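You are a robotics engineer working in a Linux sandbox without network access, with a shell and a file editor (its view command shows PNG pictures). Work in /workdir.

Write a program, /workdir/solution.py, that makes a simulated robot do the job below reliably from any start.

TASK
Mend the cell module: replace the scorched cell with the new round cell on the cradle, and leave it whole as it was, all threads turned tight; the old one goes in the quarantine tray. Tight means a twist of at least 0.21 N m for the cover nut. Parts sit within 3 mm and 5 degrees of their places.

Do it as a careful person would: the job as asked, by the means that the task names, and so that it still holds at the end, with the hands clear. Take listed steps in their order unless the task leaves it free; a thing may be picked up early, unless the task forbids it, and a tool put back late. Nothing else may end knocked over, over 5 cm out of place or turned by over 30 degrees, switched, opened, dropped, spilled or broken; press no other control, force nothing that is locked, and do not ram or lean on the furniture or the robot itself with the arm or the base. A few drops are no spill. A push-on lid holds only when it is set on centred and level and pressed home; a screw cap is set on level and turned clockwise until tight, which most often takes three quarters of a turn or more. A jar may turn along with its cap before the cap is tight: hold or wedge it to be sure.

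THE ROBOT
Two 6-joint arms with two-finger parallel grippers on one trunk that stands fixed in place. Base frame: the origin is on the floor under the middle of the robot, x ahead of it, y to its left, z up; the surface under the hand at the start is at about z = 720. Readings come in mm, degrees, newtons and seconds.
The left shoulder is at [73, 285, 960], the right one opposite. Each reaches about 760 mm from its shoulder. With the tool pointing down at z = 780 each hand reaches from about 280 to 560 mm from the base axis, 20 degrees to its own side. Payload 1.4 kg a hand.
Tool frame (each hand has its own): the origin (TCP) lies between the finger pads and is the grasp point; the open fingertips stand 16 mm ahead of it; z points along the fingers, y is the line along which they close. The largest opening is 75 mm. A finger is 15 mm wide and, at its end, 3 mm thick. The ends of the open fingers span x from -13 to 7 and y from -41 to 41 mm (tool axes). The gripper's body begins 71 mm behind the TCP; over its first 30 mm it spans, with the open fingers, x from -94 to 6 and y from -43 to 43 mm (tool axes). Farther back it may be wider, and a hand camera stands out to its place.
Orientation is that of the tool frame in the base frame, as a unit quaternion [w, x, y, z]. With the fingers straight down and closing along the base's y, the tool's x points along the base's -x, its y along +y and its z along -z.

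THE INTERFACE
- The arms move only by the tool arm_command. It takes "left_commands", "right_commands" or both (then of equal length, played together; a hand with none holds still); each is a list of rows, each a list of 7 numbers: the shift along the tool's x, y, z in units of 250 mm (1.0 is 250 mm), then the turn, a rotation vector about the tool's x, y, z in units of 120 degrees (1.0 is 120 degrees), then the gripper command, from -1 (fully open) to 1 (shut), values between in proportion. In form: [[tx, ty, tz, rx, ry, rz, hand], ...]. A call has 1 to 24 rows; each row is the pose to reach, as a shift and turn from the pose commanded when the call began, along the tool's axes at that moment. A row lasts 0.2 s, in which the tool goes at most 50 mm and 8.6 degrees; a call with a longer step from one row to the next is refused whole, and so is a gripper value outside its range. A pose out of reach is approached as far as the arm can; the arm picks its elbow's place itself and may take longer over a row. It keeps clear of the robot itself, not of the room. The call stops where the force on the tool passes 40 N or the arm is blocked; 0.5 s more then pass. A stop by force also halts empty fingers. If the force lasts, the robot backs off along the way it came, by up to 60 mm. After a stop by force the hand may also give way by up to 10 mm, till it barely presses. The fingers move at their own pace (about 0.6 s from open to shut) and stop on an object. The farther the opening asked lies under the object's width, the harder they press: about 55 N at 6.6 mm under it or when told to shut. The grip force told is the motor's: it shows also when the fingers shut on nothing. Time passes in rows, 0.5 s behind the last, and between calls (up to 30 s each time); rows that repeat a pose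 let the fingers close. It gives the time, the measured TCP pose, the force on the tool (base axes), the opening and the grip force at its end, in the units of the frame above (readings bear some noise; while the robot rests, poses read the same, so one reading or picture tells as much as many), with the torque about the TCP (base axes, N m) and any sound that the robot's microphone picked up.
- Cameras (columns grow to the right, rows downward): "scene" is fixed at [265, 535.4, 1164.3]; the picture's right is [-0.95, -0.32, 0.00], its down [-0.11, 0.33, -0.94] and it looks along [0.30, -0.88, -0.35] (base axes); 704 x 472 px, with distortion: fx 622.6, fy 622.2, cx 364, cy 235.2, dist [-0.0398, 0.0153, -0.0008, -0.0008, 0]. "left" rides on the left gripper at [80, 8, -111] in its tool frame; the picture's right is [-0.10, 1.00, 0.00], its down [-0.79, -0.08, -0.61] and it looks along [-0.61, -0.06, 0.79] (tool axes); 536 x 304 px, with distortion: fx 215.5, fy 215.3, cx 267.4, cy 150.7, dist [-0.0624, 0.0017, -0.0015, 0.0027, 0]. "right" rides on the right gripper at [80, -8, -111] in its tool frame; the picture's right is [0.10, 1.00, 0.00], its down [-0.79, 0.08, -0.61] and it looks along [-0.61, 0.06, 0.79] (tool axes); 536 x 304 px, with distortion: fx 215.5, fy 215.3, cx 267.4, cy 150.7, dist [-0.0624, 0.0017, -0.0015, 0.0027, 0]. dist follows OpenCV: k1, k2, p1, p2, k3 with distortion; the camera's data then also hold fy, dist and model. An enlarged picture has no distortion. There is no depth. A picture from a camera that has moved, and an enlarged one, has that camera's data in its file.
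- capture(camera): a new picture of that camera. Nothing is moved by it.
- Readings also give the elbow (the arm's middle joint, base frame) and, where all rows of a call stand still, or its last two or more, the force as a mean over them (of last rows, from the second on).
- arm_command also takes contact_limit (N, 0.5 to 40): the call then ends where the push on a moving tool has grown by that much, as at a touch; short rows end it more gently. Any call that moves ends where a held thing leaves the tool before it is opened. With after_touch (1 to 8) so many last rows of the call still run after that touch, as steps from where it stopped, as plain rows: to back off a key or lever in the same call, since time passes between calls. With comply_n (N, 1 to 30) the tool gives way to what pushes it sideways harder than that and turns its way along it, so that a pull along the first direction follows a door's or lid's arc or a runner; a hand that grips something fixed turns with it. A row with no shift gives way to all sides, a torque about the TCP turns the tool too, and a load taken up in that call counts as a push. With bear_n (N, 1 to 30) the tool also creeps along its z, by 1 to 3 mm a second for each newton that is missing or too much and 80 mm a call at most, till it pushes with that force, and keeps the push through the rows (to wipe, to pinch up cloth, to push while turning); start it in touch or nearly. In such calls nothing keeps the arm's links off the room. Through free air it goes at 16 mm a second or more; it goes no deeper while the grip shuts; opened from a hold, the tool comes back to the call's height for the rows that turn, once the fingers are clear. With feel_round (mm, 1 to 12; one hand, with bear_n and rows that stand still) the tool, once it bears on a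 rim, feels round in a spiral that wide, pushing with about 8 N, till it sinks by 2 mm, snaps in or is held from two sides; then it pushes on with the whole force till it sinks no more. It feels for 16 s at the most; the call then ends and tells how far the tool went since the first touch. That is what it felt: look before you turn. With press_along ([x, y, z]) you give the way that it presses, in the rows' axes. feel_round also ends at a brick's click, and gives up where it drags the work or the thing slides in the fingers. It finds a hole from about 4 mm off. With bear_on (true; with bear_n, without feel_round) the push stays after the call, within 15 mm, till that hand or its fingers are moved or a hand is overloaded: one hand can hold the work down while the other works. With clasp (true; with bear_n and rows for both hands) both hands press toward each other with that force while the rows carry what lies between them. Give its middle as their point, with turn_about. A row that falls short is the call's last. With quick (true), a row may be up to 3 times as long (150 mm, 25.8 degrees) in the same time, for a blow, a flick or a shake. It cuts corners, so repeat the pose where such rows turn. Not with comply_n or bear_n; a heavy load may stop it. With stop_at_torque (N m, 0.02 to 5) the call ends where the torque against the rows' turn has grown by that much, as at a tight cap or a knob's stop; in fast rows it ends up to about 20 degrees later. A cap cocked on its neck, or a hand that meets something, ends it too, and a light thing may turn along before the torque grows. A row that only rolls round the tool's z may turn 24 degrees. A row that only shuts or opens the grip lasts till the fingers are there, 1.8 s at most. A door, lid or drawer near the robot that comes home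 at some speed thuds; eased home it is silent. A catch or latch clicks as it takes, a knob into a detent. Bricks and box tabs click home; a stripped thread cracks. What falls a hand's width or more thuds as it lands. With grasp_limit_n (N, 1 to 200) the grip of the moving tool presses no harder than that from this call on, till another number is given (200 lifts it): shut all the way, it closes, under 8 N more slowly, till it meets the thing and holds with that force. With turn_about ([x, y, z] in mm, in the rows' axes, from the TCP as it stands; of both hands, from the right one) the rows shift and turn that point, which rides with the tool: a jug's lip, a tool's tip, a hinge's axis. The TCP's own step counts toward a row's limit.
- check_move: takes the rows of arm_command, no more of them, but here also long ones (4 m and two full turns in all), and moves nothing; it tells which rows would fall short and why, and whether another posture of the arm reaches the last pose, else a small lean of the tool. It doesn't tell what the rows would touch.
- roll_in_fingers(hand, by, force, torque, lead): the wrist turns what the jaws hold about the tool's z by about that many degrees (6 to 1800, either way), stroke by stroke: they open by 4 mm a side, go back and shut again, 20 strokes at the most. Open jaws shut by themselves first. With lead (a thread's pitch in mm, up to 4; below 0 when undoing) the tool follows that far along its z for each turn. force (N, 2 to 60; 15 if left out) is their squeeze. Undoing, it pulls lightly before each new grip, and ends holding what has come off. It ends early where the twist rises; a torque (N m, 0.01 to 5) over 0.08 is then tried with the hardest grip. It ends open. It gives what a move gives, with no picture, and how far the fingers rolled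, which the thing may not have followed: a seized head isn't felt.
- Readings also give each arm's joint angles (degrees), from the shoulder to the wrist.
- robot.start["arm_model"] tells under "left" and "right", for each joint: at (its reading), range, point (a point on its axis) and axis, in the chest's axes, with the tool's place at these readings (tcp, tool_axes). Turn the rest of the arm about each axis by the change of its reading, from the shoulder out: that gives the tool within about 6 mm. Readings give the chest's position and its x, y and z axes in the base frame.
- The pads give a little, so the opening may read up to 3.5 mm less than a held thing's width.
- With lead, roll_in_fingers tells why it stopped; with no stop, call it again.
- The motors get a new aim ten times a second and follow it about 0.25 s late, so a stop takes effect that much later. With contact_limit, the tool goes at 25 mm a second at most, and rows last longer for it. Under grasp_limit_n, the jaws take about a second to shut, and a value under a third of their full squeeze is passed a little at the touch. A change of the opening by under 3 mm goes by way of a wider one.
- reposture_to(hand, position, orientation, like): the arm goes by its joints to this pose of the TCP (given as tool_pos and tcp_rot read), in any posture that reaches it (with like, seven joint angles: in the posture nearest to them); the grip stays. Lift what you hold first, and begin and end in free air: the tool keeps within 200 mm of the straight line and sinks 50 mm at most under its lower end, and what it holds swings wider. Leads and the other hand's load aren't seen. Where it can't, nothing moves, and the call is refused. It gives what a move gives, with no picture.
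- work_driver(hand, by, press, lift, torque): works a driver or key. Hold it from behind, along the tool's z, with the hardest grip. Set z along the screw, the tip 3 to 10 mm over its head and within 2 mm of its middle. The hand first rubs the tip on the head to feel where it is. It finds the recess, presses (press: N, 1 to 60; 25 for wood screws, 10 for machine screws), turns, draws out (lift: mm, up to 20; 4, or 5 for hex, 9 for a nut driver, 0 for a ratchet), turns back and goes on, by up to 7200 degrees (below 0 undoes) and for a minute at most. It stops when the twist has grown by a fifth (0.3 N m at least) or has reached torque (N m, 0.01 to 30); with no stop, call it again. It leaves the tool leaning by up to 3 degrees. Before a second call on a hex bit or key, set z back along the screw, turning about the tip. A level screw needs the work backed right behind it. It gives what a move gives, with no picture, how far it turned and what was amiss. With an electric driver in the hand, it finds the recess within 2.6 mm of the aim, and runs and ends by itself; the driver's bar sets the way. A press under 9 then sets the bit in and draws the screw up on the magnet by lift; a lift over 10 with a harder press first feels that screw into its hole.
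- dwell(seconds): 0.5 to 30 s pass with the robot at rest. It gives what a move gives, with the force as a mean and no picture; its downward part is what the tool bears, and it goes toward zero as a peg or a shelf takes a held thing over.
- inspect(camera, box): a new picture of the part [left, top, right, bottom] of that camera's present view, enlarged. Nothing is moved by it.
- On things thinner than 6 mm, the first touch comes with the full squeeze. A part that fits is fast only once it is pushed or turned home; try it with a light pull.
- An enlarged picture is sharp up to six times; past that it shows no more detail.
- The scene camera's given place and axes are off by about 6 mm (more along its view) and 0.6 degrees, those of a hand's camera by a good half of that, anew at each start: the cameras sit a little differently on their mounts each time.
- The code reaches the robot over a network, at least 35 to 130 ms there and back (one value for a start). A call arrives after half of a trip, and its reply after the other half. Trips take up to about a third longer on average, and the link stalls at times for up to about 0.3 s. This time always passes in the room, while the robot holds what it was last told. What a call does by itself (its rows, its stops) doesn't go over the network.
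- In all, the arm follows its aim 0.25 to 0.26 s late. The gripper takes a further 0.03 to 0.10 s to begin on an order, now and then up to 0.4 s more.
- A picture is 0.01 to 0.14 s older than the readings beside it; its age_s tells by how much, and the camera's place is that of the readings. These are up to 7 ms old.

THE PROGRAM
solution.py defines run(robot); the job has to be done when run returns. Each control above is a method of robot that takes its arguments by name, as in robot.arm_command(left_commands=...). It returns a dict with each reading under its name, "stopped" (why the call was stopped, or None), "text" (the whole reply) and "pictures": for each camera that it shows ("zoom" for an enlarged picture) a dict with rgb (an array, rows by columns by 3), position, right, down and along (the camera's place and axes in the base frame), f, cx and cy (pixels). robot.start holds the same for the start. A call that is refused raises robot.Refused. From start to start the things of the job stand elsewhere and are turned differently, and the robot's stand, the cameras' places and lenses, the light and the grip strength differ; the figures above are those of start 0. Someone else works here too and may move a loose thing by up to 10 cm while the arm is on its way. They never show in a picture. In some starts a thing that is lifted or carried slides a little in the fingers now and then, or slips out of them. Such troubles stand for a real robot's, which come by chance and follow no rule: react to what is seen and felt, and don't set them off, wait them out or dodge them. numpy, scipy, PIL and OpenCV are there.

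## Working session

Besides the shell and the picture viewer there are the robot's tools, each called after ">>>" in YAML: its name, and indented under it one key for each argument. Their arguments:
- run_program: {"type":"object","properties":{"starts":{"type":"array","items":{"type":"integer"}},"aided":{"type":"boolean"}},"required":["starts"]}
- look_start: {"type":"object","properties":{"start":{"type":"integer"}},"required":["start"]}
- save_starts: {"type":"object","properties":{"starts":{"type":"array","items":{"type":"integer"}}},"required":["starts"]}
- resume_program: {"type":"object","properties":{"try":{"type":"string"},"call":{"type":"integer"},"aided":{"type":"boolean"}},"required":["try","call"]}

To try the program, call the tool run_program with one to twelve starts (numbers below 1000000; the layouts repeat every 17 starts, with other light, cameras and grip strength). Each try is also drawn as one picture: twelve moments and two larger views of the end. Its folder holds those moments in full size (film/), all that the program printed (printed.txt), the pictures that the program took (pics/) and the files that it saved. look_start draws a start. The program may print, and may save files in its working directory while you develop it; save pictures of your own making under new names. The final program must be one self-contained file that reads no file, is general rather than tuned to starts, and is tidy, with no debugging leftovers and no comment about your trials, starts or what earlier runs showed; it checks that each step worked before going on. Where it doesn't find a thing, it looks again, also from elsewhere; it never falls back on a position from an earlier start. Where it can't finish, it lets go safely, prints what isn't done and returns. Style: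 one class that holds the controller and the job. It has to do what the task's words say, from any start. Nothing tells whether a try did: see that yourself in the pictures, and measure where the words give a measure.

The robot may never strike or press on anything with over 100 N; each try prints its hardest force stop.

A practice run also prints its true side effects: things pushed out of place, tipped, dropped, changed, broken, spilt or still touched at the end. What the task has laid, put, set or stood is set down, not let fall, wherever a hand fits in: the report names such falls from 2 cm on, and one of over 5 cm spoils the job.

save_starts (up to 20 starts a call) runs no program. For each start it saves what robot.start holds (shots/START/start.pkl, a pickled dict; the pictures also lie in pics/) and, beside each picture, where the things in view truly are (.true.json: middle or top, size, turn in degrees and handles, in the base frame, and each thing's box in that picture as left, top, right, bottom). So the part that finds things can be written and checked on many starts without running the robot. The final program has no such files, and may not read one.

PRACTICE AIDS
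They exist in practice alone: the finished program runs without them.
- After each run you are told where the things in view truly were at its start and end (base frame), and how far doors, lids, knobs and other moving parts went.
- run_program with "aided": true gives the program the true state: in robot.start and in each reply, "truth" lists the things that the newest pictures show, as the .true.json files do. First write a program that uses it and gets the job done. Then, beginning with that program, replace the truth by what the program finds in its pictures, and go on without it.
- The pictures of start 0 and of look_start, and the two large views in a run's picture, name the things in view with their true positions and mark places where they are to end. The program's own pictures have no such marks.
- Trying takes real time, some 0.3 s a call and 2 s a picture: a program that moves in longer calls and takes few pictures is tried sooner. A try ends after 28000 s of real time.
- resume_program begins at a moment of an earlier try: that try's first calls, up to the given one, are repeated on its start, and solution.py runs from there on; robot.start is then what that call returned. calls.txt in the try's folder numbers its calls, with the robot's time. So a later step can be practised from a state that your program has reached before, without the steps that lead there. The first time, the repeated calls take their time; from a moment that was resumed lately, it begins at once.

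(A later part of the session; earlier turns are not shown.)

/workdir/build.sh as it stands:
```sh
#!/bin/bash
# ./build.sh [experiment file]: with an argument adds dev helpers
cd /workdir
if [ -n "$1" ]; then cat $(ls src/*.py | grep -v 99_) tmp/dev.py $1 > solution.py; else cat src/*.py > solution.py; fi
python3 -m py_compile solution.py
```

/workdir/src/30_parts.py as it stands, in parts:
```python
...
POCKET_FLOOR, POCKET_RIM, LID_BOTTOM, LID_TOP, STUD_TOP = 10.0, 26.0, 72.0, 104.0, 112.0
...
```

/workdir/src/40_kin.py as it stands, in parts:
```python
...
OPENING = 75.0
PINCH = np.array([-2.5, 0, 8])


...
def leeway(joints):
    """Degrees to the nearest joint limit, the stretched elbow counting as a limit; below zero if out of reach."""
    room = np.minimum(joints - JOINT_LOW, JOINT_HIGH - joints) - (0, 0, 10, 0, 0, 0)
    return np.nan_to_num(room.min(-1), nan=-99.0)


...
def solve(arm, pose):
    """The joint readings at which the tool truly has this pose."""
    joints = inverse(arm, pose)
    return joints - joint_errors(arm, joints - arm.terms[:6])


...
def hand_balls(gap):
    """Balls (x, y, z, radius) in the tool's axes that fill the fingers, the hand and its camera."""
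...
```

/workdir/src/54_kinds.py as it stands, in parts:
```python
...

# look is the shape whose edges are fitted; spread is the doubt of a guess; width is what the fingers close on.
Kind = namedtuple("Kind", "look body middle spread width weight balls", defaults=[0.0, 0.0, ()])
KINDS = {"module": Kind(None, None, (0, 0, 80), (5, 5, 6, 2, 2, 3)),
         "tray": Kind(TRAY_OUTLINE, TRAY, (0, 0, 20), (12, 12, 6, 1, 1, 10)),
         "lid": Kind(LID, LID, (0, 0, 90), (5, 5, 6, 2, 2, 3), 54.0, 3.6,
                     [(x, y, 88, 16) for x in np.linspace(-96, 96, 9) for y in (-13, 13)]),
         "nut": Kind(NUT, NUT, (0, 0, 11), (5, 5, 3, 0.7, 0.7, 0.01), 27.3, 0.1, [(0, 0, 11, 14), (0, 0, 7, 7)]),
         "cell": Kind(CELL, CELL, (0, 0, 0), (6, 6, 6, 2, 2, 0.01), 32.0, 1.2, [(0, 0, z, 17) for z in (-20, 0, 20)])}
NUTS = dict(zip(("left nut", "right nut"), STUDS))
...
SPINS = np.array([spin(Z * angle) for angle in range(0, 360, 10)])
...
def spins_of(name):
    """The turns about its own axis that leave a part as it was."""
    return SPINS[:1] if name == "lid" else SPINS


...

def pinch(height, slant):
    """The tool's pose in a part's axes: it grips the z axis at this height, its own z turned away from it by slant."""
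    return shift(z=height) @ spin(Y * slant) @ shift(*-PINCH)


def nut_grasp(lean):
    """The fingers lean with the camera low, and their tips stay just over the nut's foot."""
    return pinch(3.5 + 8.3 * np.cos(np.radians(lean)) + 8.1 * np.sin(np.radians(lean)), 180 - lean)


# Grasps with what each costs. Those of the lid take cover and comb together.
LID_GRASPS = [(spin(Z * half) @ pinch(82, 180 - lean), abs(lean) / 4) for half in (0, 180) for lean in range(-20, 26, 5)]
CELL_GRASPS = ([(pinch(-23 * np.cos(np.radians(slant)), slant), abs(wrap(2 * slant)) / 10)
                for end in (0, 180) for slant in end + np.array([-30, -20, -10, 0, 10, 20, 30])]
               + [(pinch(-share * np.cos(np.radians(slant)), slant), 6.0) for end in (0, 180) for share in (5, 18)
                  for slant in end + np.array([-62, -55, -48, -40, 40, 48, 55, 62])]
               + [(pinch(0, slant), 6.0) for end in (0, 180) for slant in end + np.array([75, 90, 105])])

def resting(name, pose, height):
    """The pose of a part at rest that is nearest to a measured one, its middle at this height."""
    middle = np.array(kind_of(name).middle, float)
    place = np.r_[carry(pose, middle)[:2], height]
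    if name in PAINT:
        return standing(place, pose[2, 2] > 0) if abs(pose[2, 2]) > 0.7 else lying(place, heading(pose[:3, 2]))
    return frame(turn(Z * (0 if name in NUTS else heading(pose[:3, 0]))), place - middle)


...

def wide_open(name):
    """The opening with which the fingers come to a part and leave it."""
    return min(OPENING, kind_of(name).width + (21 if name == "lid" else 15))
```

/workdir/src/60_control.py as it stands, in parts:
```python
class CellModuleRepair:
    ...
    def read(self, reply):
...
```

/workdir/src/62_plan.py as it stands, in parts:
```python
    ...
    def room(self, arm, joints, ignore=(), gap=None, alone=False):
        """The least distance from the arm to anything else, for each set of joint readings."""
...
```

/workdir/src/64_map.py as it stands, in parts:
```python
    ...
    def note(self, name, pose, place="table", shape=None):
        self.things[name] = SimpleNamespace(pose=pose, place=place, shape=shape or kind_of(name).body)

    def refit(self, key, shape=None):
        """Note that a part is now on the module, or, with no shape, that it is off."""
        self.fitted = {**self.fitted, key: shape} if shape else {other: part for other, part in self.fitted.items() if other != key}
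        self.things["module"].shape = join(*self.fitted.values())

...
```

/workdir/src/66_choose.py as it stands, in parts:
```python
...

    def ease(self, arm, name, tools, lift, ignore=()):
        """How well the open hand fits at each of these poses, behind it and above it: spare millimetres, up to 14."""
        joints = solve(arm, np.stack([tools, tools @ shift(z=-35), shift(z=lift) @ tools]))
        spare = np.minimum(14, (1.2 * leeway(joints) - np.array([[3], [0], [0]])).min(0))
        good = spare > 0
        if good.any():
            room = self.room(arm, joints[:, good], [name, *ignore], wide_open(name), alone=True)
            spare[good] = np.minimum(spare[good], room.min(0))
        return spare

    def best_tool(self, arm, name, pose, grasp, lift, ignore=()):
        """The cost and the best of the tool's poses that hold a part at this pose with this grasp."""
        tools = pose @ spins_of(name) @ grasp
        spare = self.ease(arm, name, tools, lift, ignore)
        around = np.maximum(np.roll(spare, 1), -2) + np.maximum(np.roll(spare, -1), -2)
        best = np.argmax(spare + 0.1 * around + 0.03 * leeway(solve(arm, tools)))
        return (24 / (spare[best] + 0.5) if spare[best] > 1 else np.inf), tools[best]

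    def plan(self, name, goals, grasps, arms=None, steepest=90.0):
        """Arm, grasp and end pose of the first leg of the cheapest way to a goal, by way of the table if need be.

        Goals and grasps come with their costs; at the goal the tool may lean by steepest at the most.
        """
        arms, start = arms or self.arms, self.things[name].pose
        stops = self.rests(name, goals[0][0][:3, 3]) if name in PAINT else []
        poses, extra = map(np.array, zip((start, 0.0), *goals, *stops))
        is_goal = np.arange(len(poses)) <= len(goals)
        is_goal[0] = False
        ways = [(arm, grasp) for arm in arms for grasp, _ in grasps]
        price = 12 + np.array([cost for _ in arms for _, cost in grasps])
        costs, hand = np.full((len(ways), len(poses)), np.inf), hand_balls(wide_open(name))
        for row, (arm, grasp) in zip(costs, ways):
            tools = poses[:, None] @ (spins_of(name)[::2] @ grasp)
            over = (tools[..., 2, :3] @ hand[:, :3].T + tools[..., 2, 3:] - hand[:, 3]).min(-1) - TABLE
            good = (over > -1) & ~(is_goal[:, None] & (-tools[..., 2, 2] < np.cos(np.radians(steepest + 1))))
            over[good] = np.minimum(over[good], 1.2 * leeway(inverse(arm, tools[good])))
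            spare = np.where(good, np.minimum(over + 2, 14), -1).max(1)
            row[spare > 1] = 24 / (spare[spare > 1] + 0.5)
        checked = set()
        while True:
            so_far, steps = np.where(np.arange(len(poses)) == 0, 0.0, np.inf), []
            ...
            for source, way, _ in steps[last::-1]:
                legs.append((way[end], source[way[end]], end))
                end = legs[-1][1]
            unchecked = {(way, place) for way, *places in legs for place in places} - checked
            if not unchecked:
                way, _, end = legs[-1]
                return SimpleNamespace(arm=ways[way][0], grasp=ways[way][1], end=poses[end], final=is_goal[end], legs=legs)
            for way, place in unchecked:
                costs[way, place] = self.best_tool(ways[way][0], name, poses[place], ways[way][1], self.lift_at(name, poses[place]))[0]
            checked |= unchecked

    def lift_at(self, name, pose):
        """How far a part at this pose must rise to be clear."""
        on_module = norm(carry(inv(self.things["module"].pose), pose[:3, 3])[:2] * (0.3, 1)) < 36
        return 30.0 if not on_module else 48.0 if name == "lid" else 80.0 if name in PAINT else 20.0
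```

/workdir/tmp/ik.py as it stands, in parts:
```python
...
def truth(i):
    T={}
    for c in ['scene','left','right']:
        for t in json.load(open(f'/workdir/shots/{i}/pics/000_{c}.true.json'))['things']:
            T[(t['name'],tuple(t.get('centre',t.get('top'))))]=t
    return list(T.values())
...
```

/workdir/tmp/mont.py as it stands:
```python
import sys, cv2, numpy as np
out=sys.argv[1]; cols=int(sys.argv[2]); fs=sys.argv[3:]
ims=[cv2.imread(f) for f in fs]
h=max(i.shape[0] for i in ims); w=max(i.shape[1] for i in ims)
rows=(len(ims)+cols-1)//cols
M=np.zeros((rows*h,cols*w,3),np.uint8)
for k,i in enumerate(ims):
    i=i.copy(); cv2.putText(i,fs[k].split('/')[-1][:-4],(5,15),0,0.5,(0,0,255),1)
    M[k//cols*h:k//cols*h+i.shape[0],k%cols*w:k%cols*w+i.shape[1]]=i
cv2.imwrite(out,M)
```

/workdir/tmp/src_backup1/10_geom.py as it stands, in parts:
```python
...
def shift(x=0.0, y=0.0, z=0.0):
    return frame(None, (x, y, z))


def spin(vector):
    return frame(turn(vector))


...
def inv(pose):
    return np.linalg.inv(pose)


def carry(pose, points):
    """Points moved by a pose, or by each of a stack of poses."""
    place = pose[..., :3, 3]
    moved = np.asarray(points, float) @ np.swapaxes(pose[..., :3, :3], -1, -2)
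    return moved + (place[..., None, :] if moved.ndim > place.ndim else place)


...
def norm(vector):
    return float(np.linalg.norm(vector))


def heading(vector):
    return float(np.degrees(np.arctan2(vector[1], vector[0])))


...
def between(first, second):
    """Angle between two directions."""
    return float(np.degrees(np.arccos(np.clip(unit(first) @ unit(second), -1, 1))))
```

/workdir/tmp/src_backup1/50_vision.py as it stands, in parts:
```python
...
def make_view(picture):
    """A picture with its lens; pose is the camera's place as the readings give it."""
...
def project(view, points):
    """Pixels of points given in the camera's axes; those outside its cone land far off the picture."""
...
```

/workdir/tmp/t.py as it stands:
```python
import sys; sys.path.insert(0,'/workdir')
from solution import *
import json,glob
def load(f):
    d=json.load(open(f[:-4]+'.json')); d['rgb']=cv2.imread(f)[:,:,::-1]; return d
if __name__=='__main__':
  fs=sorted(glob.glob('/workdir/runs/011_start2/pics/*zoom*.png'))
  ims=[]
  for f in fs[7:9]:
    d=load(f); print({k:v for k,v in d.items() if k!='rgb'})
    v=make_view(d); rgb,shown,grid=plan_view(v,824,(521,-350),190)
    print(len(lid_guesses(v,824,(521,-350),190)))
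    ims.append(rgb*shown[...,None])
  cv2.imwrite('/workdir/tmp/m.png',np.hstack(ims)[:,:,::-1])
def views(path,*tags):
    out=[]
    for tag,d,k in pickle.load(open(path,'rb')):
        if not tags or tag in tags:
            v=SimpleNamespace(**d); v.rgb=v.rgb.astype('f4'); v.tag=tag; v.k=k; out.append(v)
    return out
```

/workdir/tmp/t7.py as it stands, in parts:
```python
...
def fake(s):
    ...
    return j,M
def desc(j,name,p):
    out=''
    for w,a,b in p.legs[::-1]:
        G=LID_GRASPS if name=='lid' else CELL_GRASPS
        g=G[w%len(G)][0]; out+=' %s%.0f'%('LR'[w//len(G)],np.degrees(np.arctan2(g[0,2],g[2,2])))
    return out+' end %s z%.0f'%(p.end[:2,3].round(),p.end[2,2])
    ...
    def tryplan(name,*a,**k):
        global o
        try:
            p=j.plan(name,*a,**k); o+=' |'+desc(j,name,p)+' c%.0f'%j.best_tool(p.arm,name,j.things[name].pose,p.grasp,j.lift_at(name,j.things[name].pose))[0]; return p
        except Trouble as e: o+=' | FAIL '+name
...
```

```bash
cd /workdir/tmp && cat > t8.py <<'E'
from t7 import *
for s in (5,8,15,7,6,1,9,13):
    j,M=fake(s); j.refit('lid'); j.note('lid',M,'module')
    for n in NUTS: j.refit(n)
    for arm in j.arms:
        if norm((M[:3,3]-arm.root)[:2])>560: continue
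        for half in (0,180):
            o=''
            for lean in range(-40,51,10):
                T=M@spin(Z*half)@pinch(82,180-lean); q=solve(arm,np.array([T,shift(z=48)@T])); lw=leeway(q).min()
                o+=' %d:%s'%(lean,'-' if lw<-50 else '%.0f/%.0f'%(lw,j.room(arm,q,['lid'],75,True).min()))
            print(s,arm.name[0],half,o)
E
python3 t8.py
```

```text
5 l 0  -40:- -30:- -20:- -10:- 0:- 10:- 20:-4/-99 30:24/24 40:37/23 50:43/23
5 l 180  -40:4/-13 -30:4/1 -20:3/11 -10:1/23 0:- 10:- 20:- 30:- 40:- 50:-
5 r 0  -40:1/-13 -30:1/1 -20:0/11 -10:-2/-99 0:-5/-99 10:-8/-99 20:- 30:- 40:- 50:-
5 r 180  -40:- -30:- -20:- -10:- 0:- 10:8/23 20:27/24 30:40/24 40:51/23 50:44/23
8 l 0  -40:- -30:- -20:- -10:- 0:- 10:9/23 20:33/24 30:49/24 40:60/23 50:52/23
8 l 180  -40:-16/-99 -30:-15/-99 -20:-15/-99 -10:-16/-99 0:-18/-99 10:-21/-99 20:- 30:- 40:- 50:-
15 l 0  -40:- -30:- -20:- -10:- 0:- 10:10/23 20:33/24 30:49/24 40:60/23 50:52/23
15 l 180  -40:-16/-99 -30:-15/-99 -20:-15/-99 -10:-16/-99 0:-18/-99 10:-21/-99 20:- 30:- 40:- 50:-
7 l 0  -40:21/-13 -30:19/1 -20:17/11 -10:14/23 0:11/23 10:-2/-99 20:- 30:- 40:- 50:-
7 l 180  -40:- -30:- -20:- -10:- 0:- 10:5/23 20:18/24 30:26/24 40:32/23 50:37/23
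6 l 0  -40:- -30:- -20:-4/-99 -10:5/23 0:9/23 10:11/23 20:11/24 30:10/24 40:6/23 50:-0/-99
6 l 180  -40:3/-13 -30:8/1 -20:11/11 -10:12/23 0:11/23 10:9/23 20:6/24 30:-1/-99 40:- 50:-
1 r 0  -40:-2/-99 -30:5/1 -20:9/11 -10:10/23 0:11/23 10:9/23 20:6/24 30:1/24 40:- 50:-
1 r 180  -40:- -30:- -20:1/11 -10:6/23 0:9/23 10:10/23 20:10/24 30:8/24 40:4/23 50:-5/-99
9 l 0  -40:- -30:- -20:- -10:- 0:- 10:- 20:6/24 30:32/24 40:47/23 50:49/23
9 l 180  -40:-9/-99 -30:-8/-99 -20:-9/-99 -10:-10/-99 0:-12/-99 10:- 20:- 30:- 40:- 50:-
9 r 0  -40:14/-13 -30:13/1 -20:11/11 -10:8/23 0:5/23 10:1/23 20:-8/-99 30:- 40:- 50:-
9 r 180  -40:- -30:- -20:- -10:- 0:5/23 10:18/23 20:28/24 30:36/24 40:43/23 50:40/23
13 l 0  -40:- -30:- -20:- -10:- 0:6/23 10:21/23 20:33/24 30:43/24 40:53/23 50:44/23
13 l 180  -40:3/-13 -30:3/1 -20:2/11 -10:-0/-99 0:-3/-99 10:-7/-99 20:-11/-99 30:- 40:- 50:-
```

```bash
cd /workdir && python3 - <<'E'
def sub(path,a,b,cnt=1):
    s=open(path).read(); assert a in s,(path,a); open(path,'w').write(s.replace(a,b,cnt))
sub('src/54_kinds.py','''def nut_grasp(lean):
    """The fingers lean with the camera low, and their tips stay just over the nut's foot."""
    return pinch(3.5 + 8.3 * np.cos(np.radians(lean)) + 8.1 * np.sin(np.radians(lean)), 180 - lean)
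''','''def from_above(tips, lean):
    """A pinch from above that leans the camera down and has the fingertips at this height."""
    return pinch(tips + 8.3 * np.cos(np.radians(lean)) + 8.1 * abs(np.sin(np.radians(lean))), 180 - lean)


def nut_grasp(lean):
    return from_above(3.5, lean)
''')
sub('src/54_kinds.py','pinch(82, 180 - lean), abs(lean) / 4) for half in (0, 180) for lean in range(-20, 26, 5)]','from_above(LID_BOTTOM + 2.5, lean), abs(lean) / 4) for half in (0, 180) for lean in range(-15, 31, 5)]')
E
./build.sh /dev/null; cd tmp; cat > t8.py <<'E'
from t7 import *
for s in (6,12,13,2,8,14):
    j,M=fake(s); P=j.things['new cell'].pose; print(s,P[:3,3].round(),heading(P[:3,2]))
    for arm in j.arms:
        if norm((P[:3,3]-arm.root)[:2])>700: continue
        o=''
        for g,c in CELL_GRASPS:
            T=P@SPINS@g; e=j.ease(arm,'new cell',T,30); k=e.argmax()
            if e.max()>-3: o+=' %.0f/%.0f:%.1f(%.0f)'%(np.degrees(np.arctan2(g[0,2],g[2,2])),carry(g,PINCH)[2],e.max(),between(T[k,:3,2],-Z))
        print('  ',arm.name[0],o)
E
python3 t8.py; python3 t7.py 5 8 15
```

```text
6 [ 684. -117.  741.] -90.00000000000001
   r  55/-3:-2.1(66) 62/-8:-0.4(47) 118/2:-0.4(99) 140/4:-1.7(61) -140/4:-0.1(96) 118/8:-0.6(99) 140/14:-2.9(61) -140/14:-0.6(96) 90/0:-2.9(40) -90/0:-2.9(40)
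12 [615. -45. 741.] -30.00000000000003
   l  -20/-22:-0.8(90) -10/-23:-0.4(88) 0/-23:-0.1(90) 10/-23:-0.2(92) 20/-22:-0.1(97) 30/-20:-1.6(100) -40/-4:-2.7(77) -40/-14:-0.5(96) 40/-14:-0.0(90) 48/-12:-0.4(75)
   r  -30/-20:-1.8(95) -20/-22:-2.5(100) -10/-23:-0.3(84) 10/-23:-0.5(92) -62/-2:-1.3(34) -55/-3:-0.6(40) -48/-3:-0.6(46) -40/-4:-0.0(90) -62/-8:-0.7(34) -55/-10:-1.3(36) -48/-12:-1.4(43) -40/-14:-0.3(53) 90/0:-2.9(40) -90/0:-0.6(90) -75/0:-0.2(42)
13 [ 657. -120.  741.] -90.00000000000001
   r  150/20:-1.5(95) -160/22:-1.1(97) -150/20:-2.6(95) 48/-3:-0.8(97) 62/-2:-1.2(47) 55/-10:-2.9(98) 62/-8:-0.4(55) 118/2:-1.3(34) 125/3:-2.1(40) -132/3:-2.4(90) -125/3:-2.9(40) -118/2:-2.7(34) 118/8:-1.1(34) 125/10:-1.6(40) -132/12:-2.7(90) -125/10:-2.9(40) -118/8:-2.7(34) 90/0:-0.5(20) 105/0:-0.7(25) -105/0:-2.6(90) -90/0:-2.9(40)
2 [ 675. -348.  741.] -67.0
   r  -10/-23:-1.4(85) 10/-23:-0.1(95) 20/-22:-2.9(93) 30/-20:-2.1(90) -62/-2:1.4(30) -55/-3:-0.2(36) -48/-3:-1.3(43) -40/-4:-1.5(96) 40/-4:0.8(51) 48/-3:0.8(43) 55/-3:0.9(36) 62/-2:-2.7(34) -62/-8:0.4(30) -55/-10:-0.6(36) -48/-12:-1.3(43) -40/-14:-2.3(96) 40/-14:-0.6(51) 48/-12:0.1(43) 55/-10:0.9(36) 62/-8:-2.7(34) -132/3:-1.8(90) 75/0:-1.9(25) 90/0:-1.5(100) -90/0:-0.5(20) -75/0:-0.7(25)
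8 [ 670. -166.  741.] -87.0
   r  -160/22:-0.3(80) 48/-3:-1.8(61) 48/-12:-1.4(97) -125/3:-1.7(90) -118/2:-2.7(34) 140/14:-1.6(96) -125/10:-1.7(90) -118/8:-2.7(34) 75/0:-2.1(90) 90/0:-2.9(40) 105/0:-0.7(90) -90/0:-2.9(40) -75/0:-0.8(100)
14 [665.  58. 741.] -45.000000000000014
   l  -30/-20:-1.0(76) -20/-22:-0.8(80) -10/-23:-1.3(95) 0/-23:-0.4(90) 10/-23:-2.7(90) 20/-22:-1.9(90) -62/-2:-1.3(72) -40/-4:-3.0(71) 40/-4:1.8(50) 48/-3:5.0(42) 55/-3:-0.9(36) -62/-8:-1.2(72) -40/-14:-0.2(90) 40/-14:-0.6(51) 48/-12:3.3(42) 55/-10:0.9(36)
 5 | R-160 end [ 600. -325.] z1 c2 | L-20 end [475. 205.] z-1 c2 | R-55 R-20 end [ 500. -250.] z-1 c6 1s
 8 | L170 end [450. 350.] z1 c2 | L-20 end [606. 200.] z-1 c2 | FAIL new cell 1s
15 | L170 end [525. 325.] z1 c2 | L-40 end [653. 126.] z-1 c2 | R40 L-10 end [400. -50.] z-1 c4 1s
```

```bash
cd /workdir/tmp && cat > t9.py <<'E'
from t7 import *
ims=[]
for f in sorted(glob.glob('/workdir/runs/*/pics/*zoom*.png')):
    s=int(f.split('start')[1].split('/')[0]); 
    d=load(f); v=make_view(d)
    c=[t for t in truth(s%17) if t['name']=='round cell' and t['tilt']==90][0]
    p=carry(inv(v.pose),np.array(c['centre'],float)); u=project(v,p)
    if (u>60).all() and (u<v.size-60).all(): ims.append((v.focal[0]/p[2],f))
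ims.sort(reverse=True); print(ims[:8])
E
python3 t9.py
```

```text
[(np.float64(5.033267096942737), '/workdir/runs/006_start12/pics/003_zoom.png'), (np.float64(4.961783011972988), '/workdir/runs/003_start5/pics/006_zoom.png'), (np.float64(4.946280207103427), '/workdir/runs/006_start16/pics/003_zoom.png'), (np.float64(2.4566907877631152), '/workdir/runs/004_start2/pics/013_zoom.png'), (np.float64(1.7817624564675651), '/workdir/runs/004_start2/pics/012_zoom.png'), (np.float64(1.4989019792998395), '/workdir/runs/020_start2/pics/152_zoom.png'), (np.float64(1.4989019792998395), '/workdir/runs/019_start2/pics/152_zoom.png'), (np.float64(1.4989019792998395), '/workdir/runs/018_start2/pics/151_zoom.png')]
```

```bash
cd /workdir && python3 tmp/mont.py tmp/m.png 2 runs/006_start12/pics/003_zoom.png runs/003_start5/pics/006_zoom.png runs/006_start16/pics/003_zoom.png runs/004_start2/pics/013_zoom.png
```

```text
(no output)
```

View /workdir/tmp/m.png

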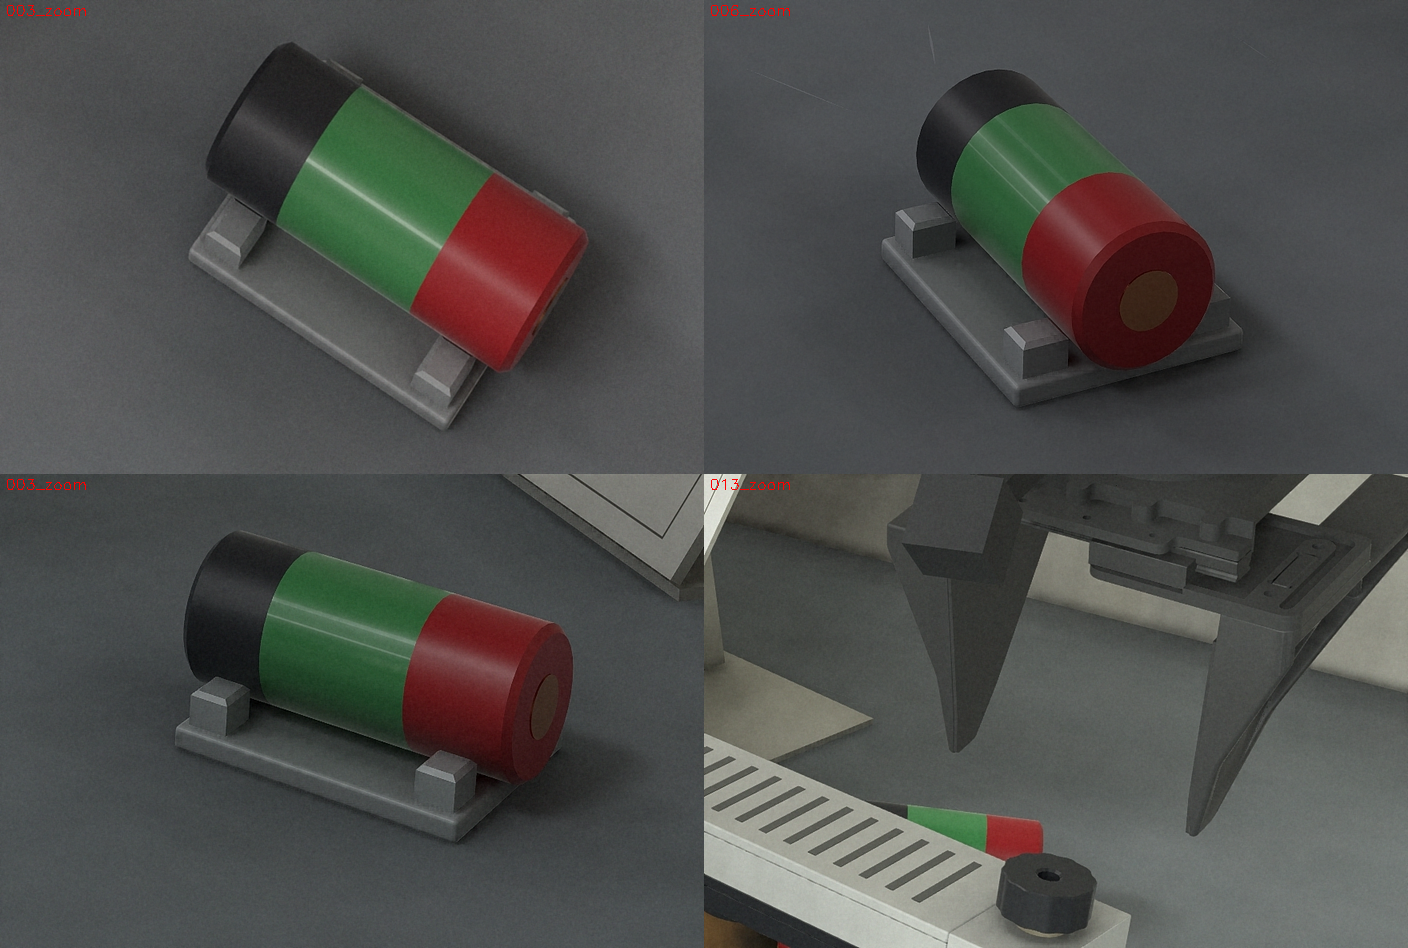

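```bash
cd /workdir && python3 - <<'E'
def sub(path,a,b,cnt=1):
    s=open(path).read(); assert a in s,(path,a); open(path,'w').write(s.replace(a,b,cnt))
s=open('src/54_kinds.py').read()
a=s.index('def pinch('); b=s.index('def resting(')
s=s[:a]+'''def pinch(height, slant, depth=8.0):
    """The tool's pose in a part's axes: it grips the z axis at this height, its own z turned away from it by slant."""
    return shift(z=height) @ spin(Y * slant) @ shift(2.5, 0, -depth)


def from_above(tips, lean):
    """A pinch from above that leans the camera down and has the fingertips at this height."""
    return pinch(tips + 8.3 * np.cos(np.radians(lean)) + 8.1 * abs(np.sin(np.radians(lean))), 180 - lean)


def nut_grasp(lean):
    return Grasp(from_above(3.5, lean), 27.3, 42.0)


def cell_grasps():
    """Grasps over either end, slanted ones on the side, and the one from end to end."""
    grasps = [Grasp(spin(X * quarter) @ pinch(0, 0), 70.0, OPENING, 10.0) for quarter in (90, -90)]
    for end, way in ((0, -1), (180, 1)):
        for slant in (-30, -20, -10, 0, 10, 20, 30):
            grasps.append(Grasp(pinch(way * 23 * np.cos(np.radians(slant)), end + slant), 32.0, 46.0, abs(slant) / 5))
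        for slant in (-62, -55, -48, -40, 40, 48, 55, 62, 75, 90, 105):
            grasps += [Grasp(pinch(way * share * np.cos(np.radians(slant)), end + slant, 10), 32.0, 44.0, 6.0) for share in (5, 18)]
    return grasps


def lid_grasps():
    """Grasps that take cover and comb together."""
    return [Grasp(spin(Z * half) @ from_above(LID_BOTTOM + 2.5, lean), 54.0, OPENING, abs(lean) / 4)
            for half in (0, 180) for lean in range(-15, 31, 5)]


'''+s[b:s.index('\n\ndef wide_open')]
s=s.replace('''spread is the doubt of a guess; width is what the fingers close on.
Kind = namedtuple("Kind", "look body middle spread width weight balls", defaults=[0.0, 0.0, ()])''','''spread is the doubt of a guess.
Kind = namedtuple("Kind", "look body middle spread weight balls", defaults=[0.0, ()])
# pose is the tool's in the part's axes; the fingers come with this opening and close on this width.
Grasp = namedtuple("Grasp", "pose width opening cost", defaults=[0.0])''').replace('54.0, 3.6','3.6').replace('27.3, 0.1','0.1').replace('32.0, 1.2','1.2')
open('src/54_kinds.py','w').write(s)
sub('src/40_kin.py','PINCH = np.array([-2.5, 0, 8])\n','')
s=open('src/66_choose.py').read()
s=s.replace('def ease(self, arm, name, tools, lift, ignore=()):','def ease(self, arm, name, tools, opening, lift):').replace('[name, *ignore], wide_open(name)','[name], opening')
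s=s.replace('def best_tool(self, arm, name, pose, grasp, lift, ignore=()):','def best_tool(self, arm, name, pose, grasp):').replace('spins_of(name) @ grasp\n','spins_of(name) @ grasp.pose\n').replace('self.ease(arm, name, tools, lift, ignore)','self.ease(arm, name, tools, grasp.opening, self.lift_at(name, pose))')
s=s.replace('Goals and grasps come with their costs','Goals come with their costs')
s=s.replace('for grasp, _ in grasps]','for grasp in grasps]').replace('np.array([cost for _ in arms for _, cost in grasps])','np.array([grasp.cost for _, grasp in ways])')
s=s.replace('costs, hand = np.full((len(ways), len(poses)), np.inf), hand_balls(wide_open(name))','costs = np.full((len(ways), len(poses)), np.inf)')
s=s.replace('tools = poses[:, None] @ (spins_of(name)[::2] @ grasp)','tools, hand = poses[:, None] @ (spins_of(name)[::2] @ grasp.pose), hand_balls(grasp.opening)')
s=s.replace(', ways[way][1], self.lift_at(name, poses[place]))[0]',', ways[way][1])[0]')
open('src/66_choose.py','w').write(s)
E
./build.sh /dev/null; cd tmp; sed -i 's/^def desc/LID_GRASPS=lid_grasps(); CELL_GRASPS=cell_grasps()\ndef desc/; s/g=G\[w%len(G)\]\[0\]; out+=.*/g=G[w%len(G)]; out+=" %s%s"%("LR"[w\/\/len(G)],"end" if g.width==70 else "%.0f"%np.degrees(np.arctan2(g.pose[0,2],g.pose[2,2])))/; s/,p.grasp,j.lift_at(name,j.things\[name\].pose))/,p.grasp)/' t7.py; (python3 t7.py 0 1 2 3 4 5 6 7 8 > a.txt 2>&1 &) ; python3 t7.py 9 10 11 12 13 14 15 16 > b.txt 2>&1; sleep 5; cat a.txt b.txt
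```

```text
 0 | R175 end [400. -25.] z1 c2 | R-30 end [605. -44.] z-1 c2 | R40 R0 end [ 500. -450.] z-1 c4 1s
 1 | R-170 end [ 600. -375.] z1 c2 | R-20 end [452. 100.] z-1 c2 | R40 R0 end [ 400. -150.] z-1 c4 1s
 2 | R-180 end [ 500. -150.] z1 c2 | R0 end [458.  -9.] z-1 c2 | R48 R0 end [ 400. -300.] z-1 c8 1s
 3 | R-160 end [ 600. -225.] z1 c2 | R-40 end [525. 155.] z-1 c3 | R40 R-10 end [400.   0.] z-1 c4 1s
 4 | R-180 end [400.   0.] z1 c2 | R-40 end [511. 175.] z-1 c3 | R75 R48 R0 end [ 600. -300.] z0 c3 1s
 5 | R-160 end [ 600. -325.] z1 c2 | L-20 end [475. 205.] z-1 c2 | R-55 R-20 end [ 500. -250.] z-1 c5 1s
 6 | L-180 end [500. 500.] z1 c2 | L-30 end [663. 374.] z-1 c2 | Rend L-55 L0 end [450.   0.] z0 c2 1s
 7 | L-175 end [450. 350.] z1 c2 | L-30 end [625. 355.] z-1 c2 | R-140 R-55 L0 end [450. -50.] z0 c4 1s
 8 | L170 end [450. 350.] z1 c2 | L-20 end [606. 200.] z-1 c2 | Rend R-55 L-10 end [ 450. -100.] z0 c2 1s
 9 | R-175 end [ 325. -175.] z1 c2 | L-40 end [664.  44.] z-1 c3 | R-90 R-55 R0 end [ 400. -400.] z0 c2 1s
10 | R-175 end [ 400. -375.] z1 c2 | R-20 end [523.  19.] z-1 c2 | R75 R48 R0 end [400.   0.] z0 c3 2s
11 | L175 end [525. 400.] z1 c2 | L-20 end [606. 200.] z-1 c2 | R-62 L0 end [400.   0.] z-1 c5 1s
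12 | L175 end [425. 600.] z1 c2 | L0 end [396. 273.] z-1 c2 | Rend L-55 L0 end [300.  50.] z0 c2 1s
13 | L175 end [475. 375.] z1 c2 | L-30 end [639. 177.] z-1 c2 | Rend R-55 L0 end [ 450. -150.] z0 c2 2s
14 | R-165 end [ 600. -200.] z1 c2 | L0 end [356. 254.] z-1 c4 | L48 R-10 end [300.  50.] z-1 c3 1s
15 | L170 end [525. 325.] z1 c2 | L-40 end [653. 126.] z-1 c3 | R40 L-10 end [400. -50.] z-1 c4 2s
16 | L180 end [450. 350.] z1 c2 | L-20 end [625. 305.] z-1 c2 | R40 L0 end [400.   0.] z-1 c4 1s
```

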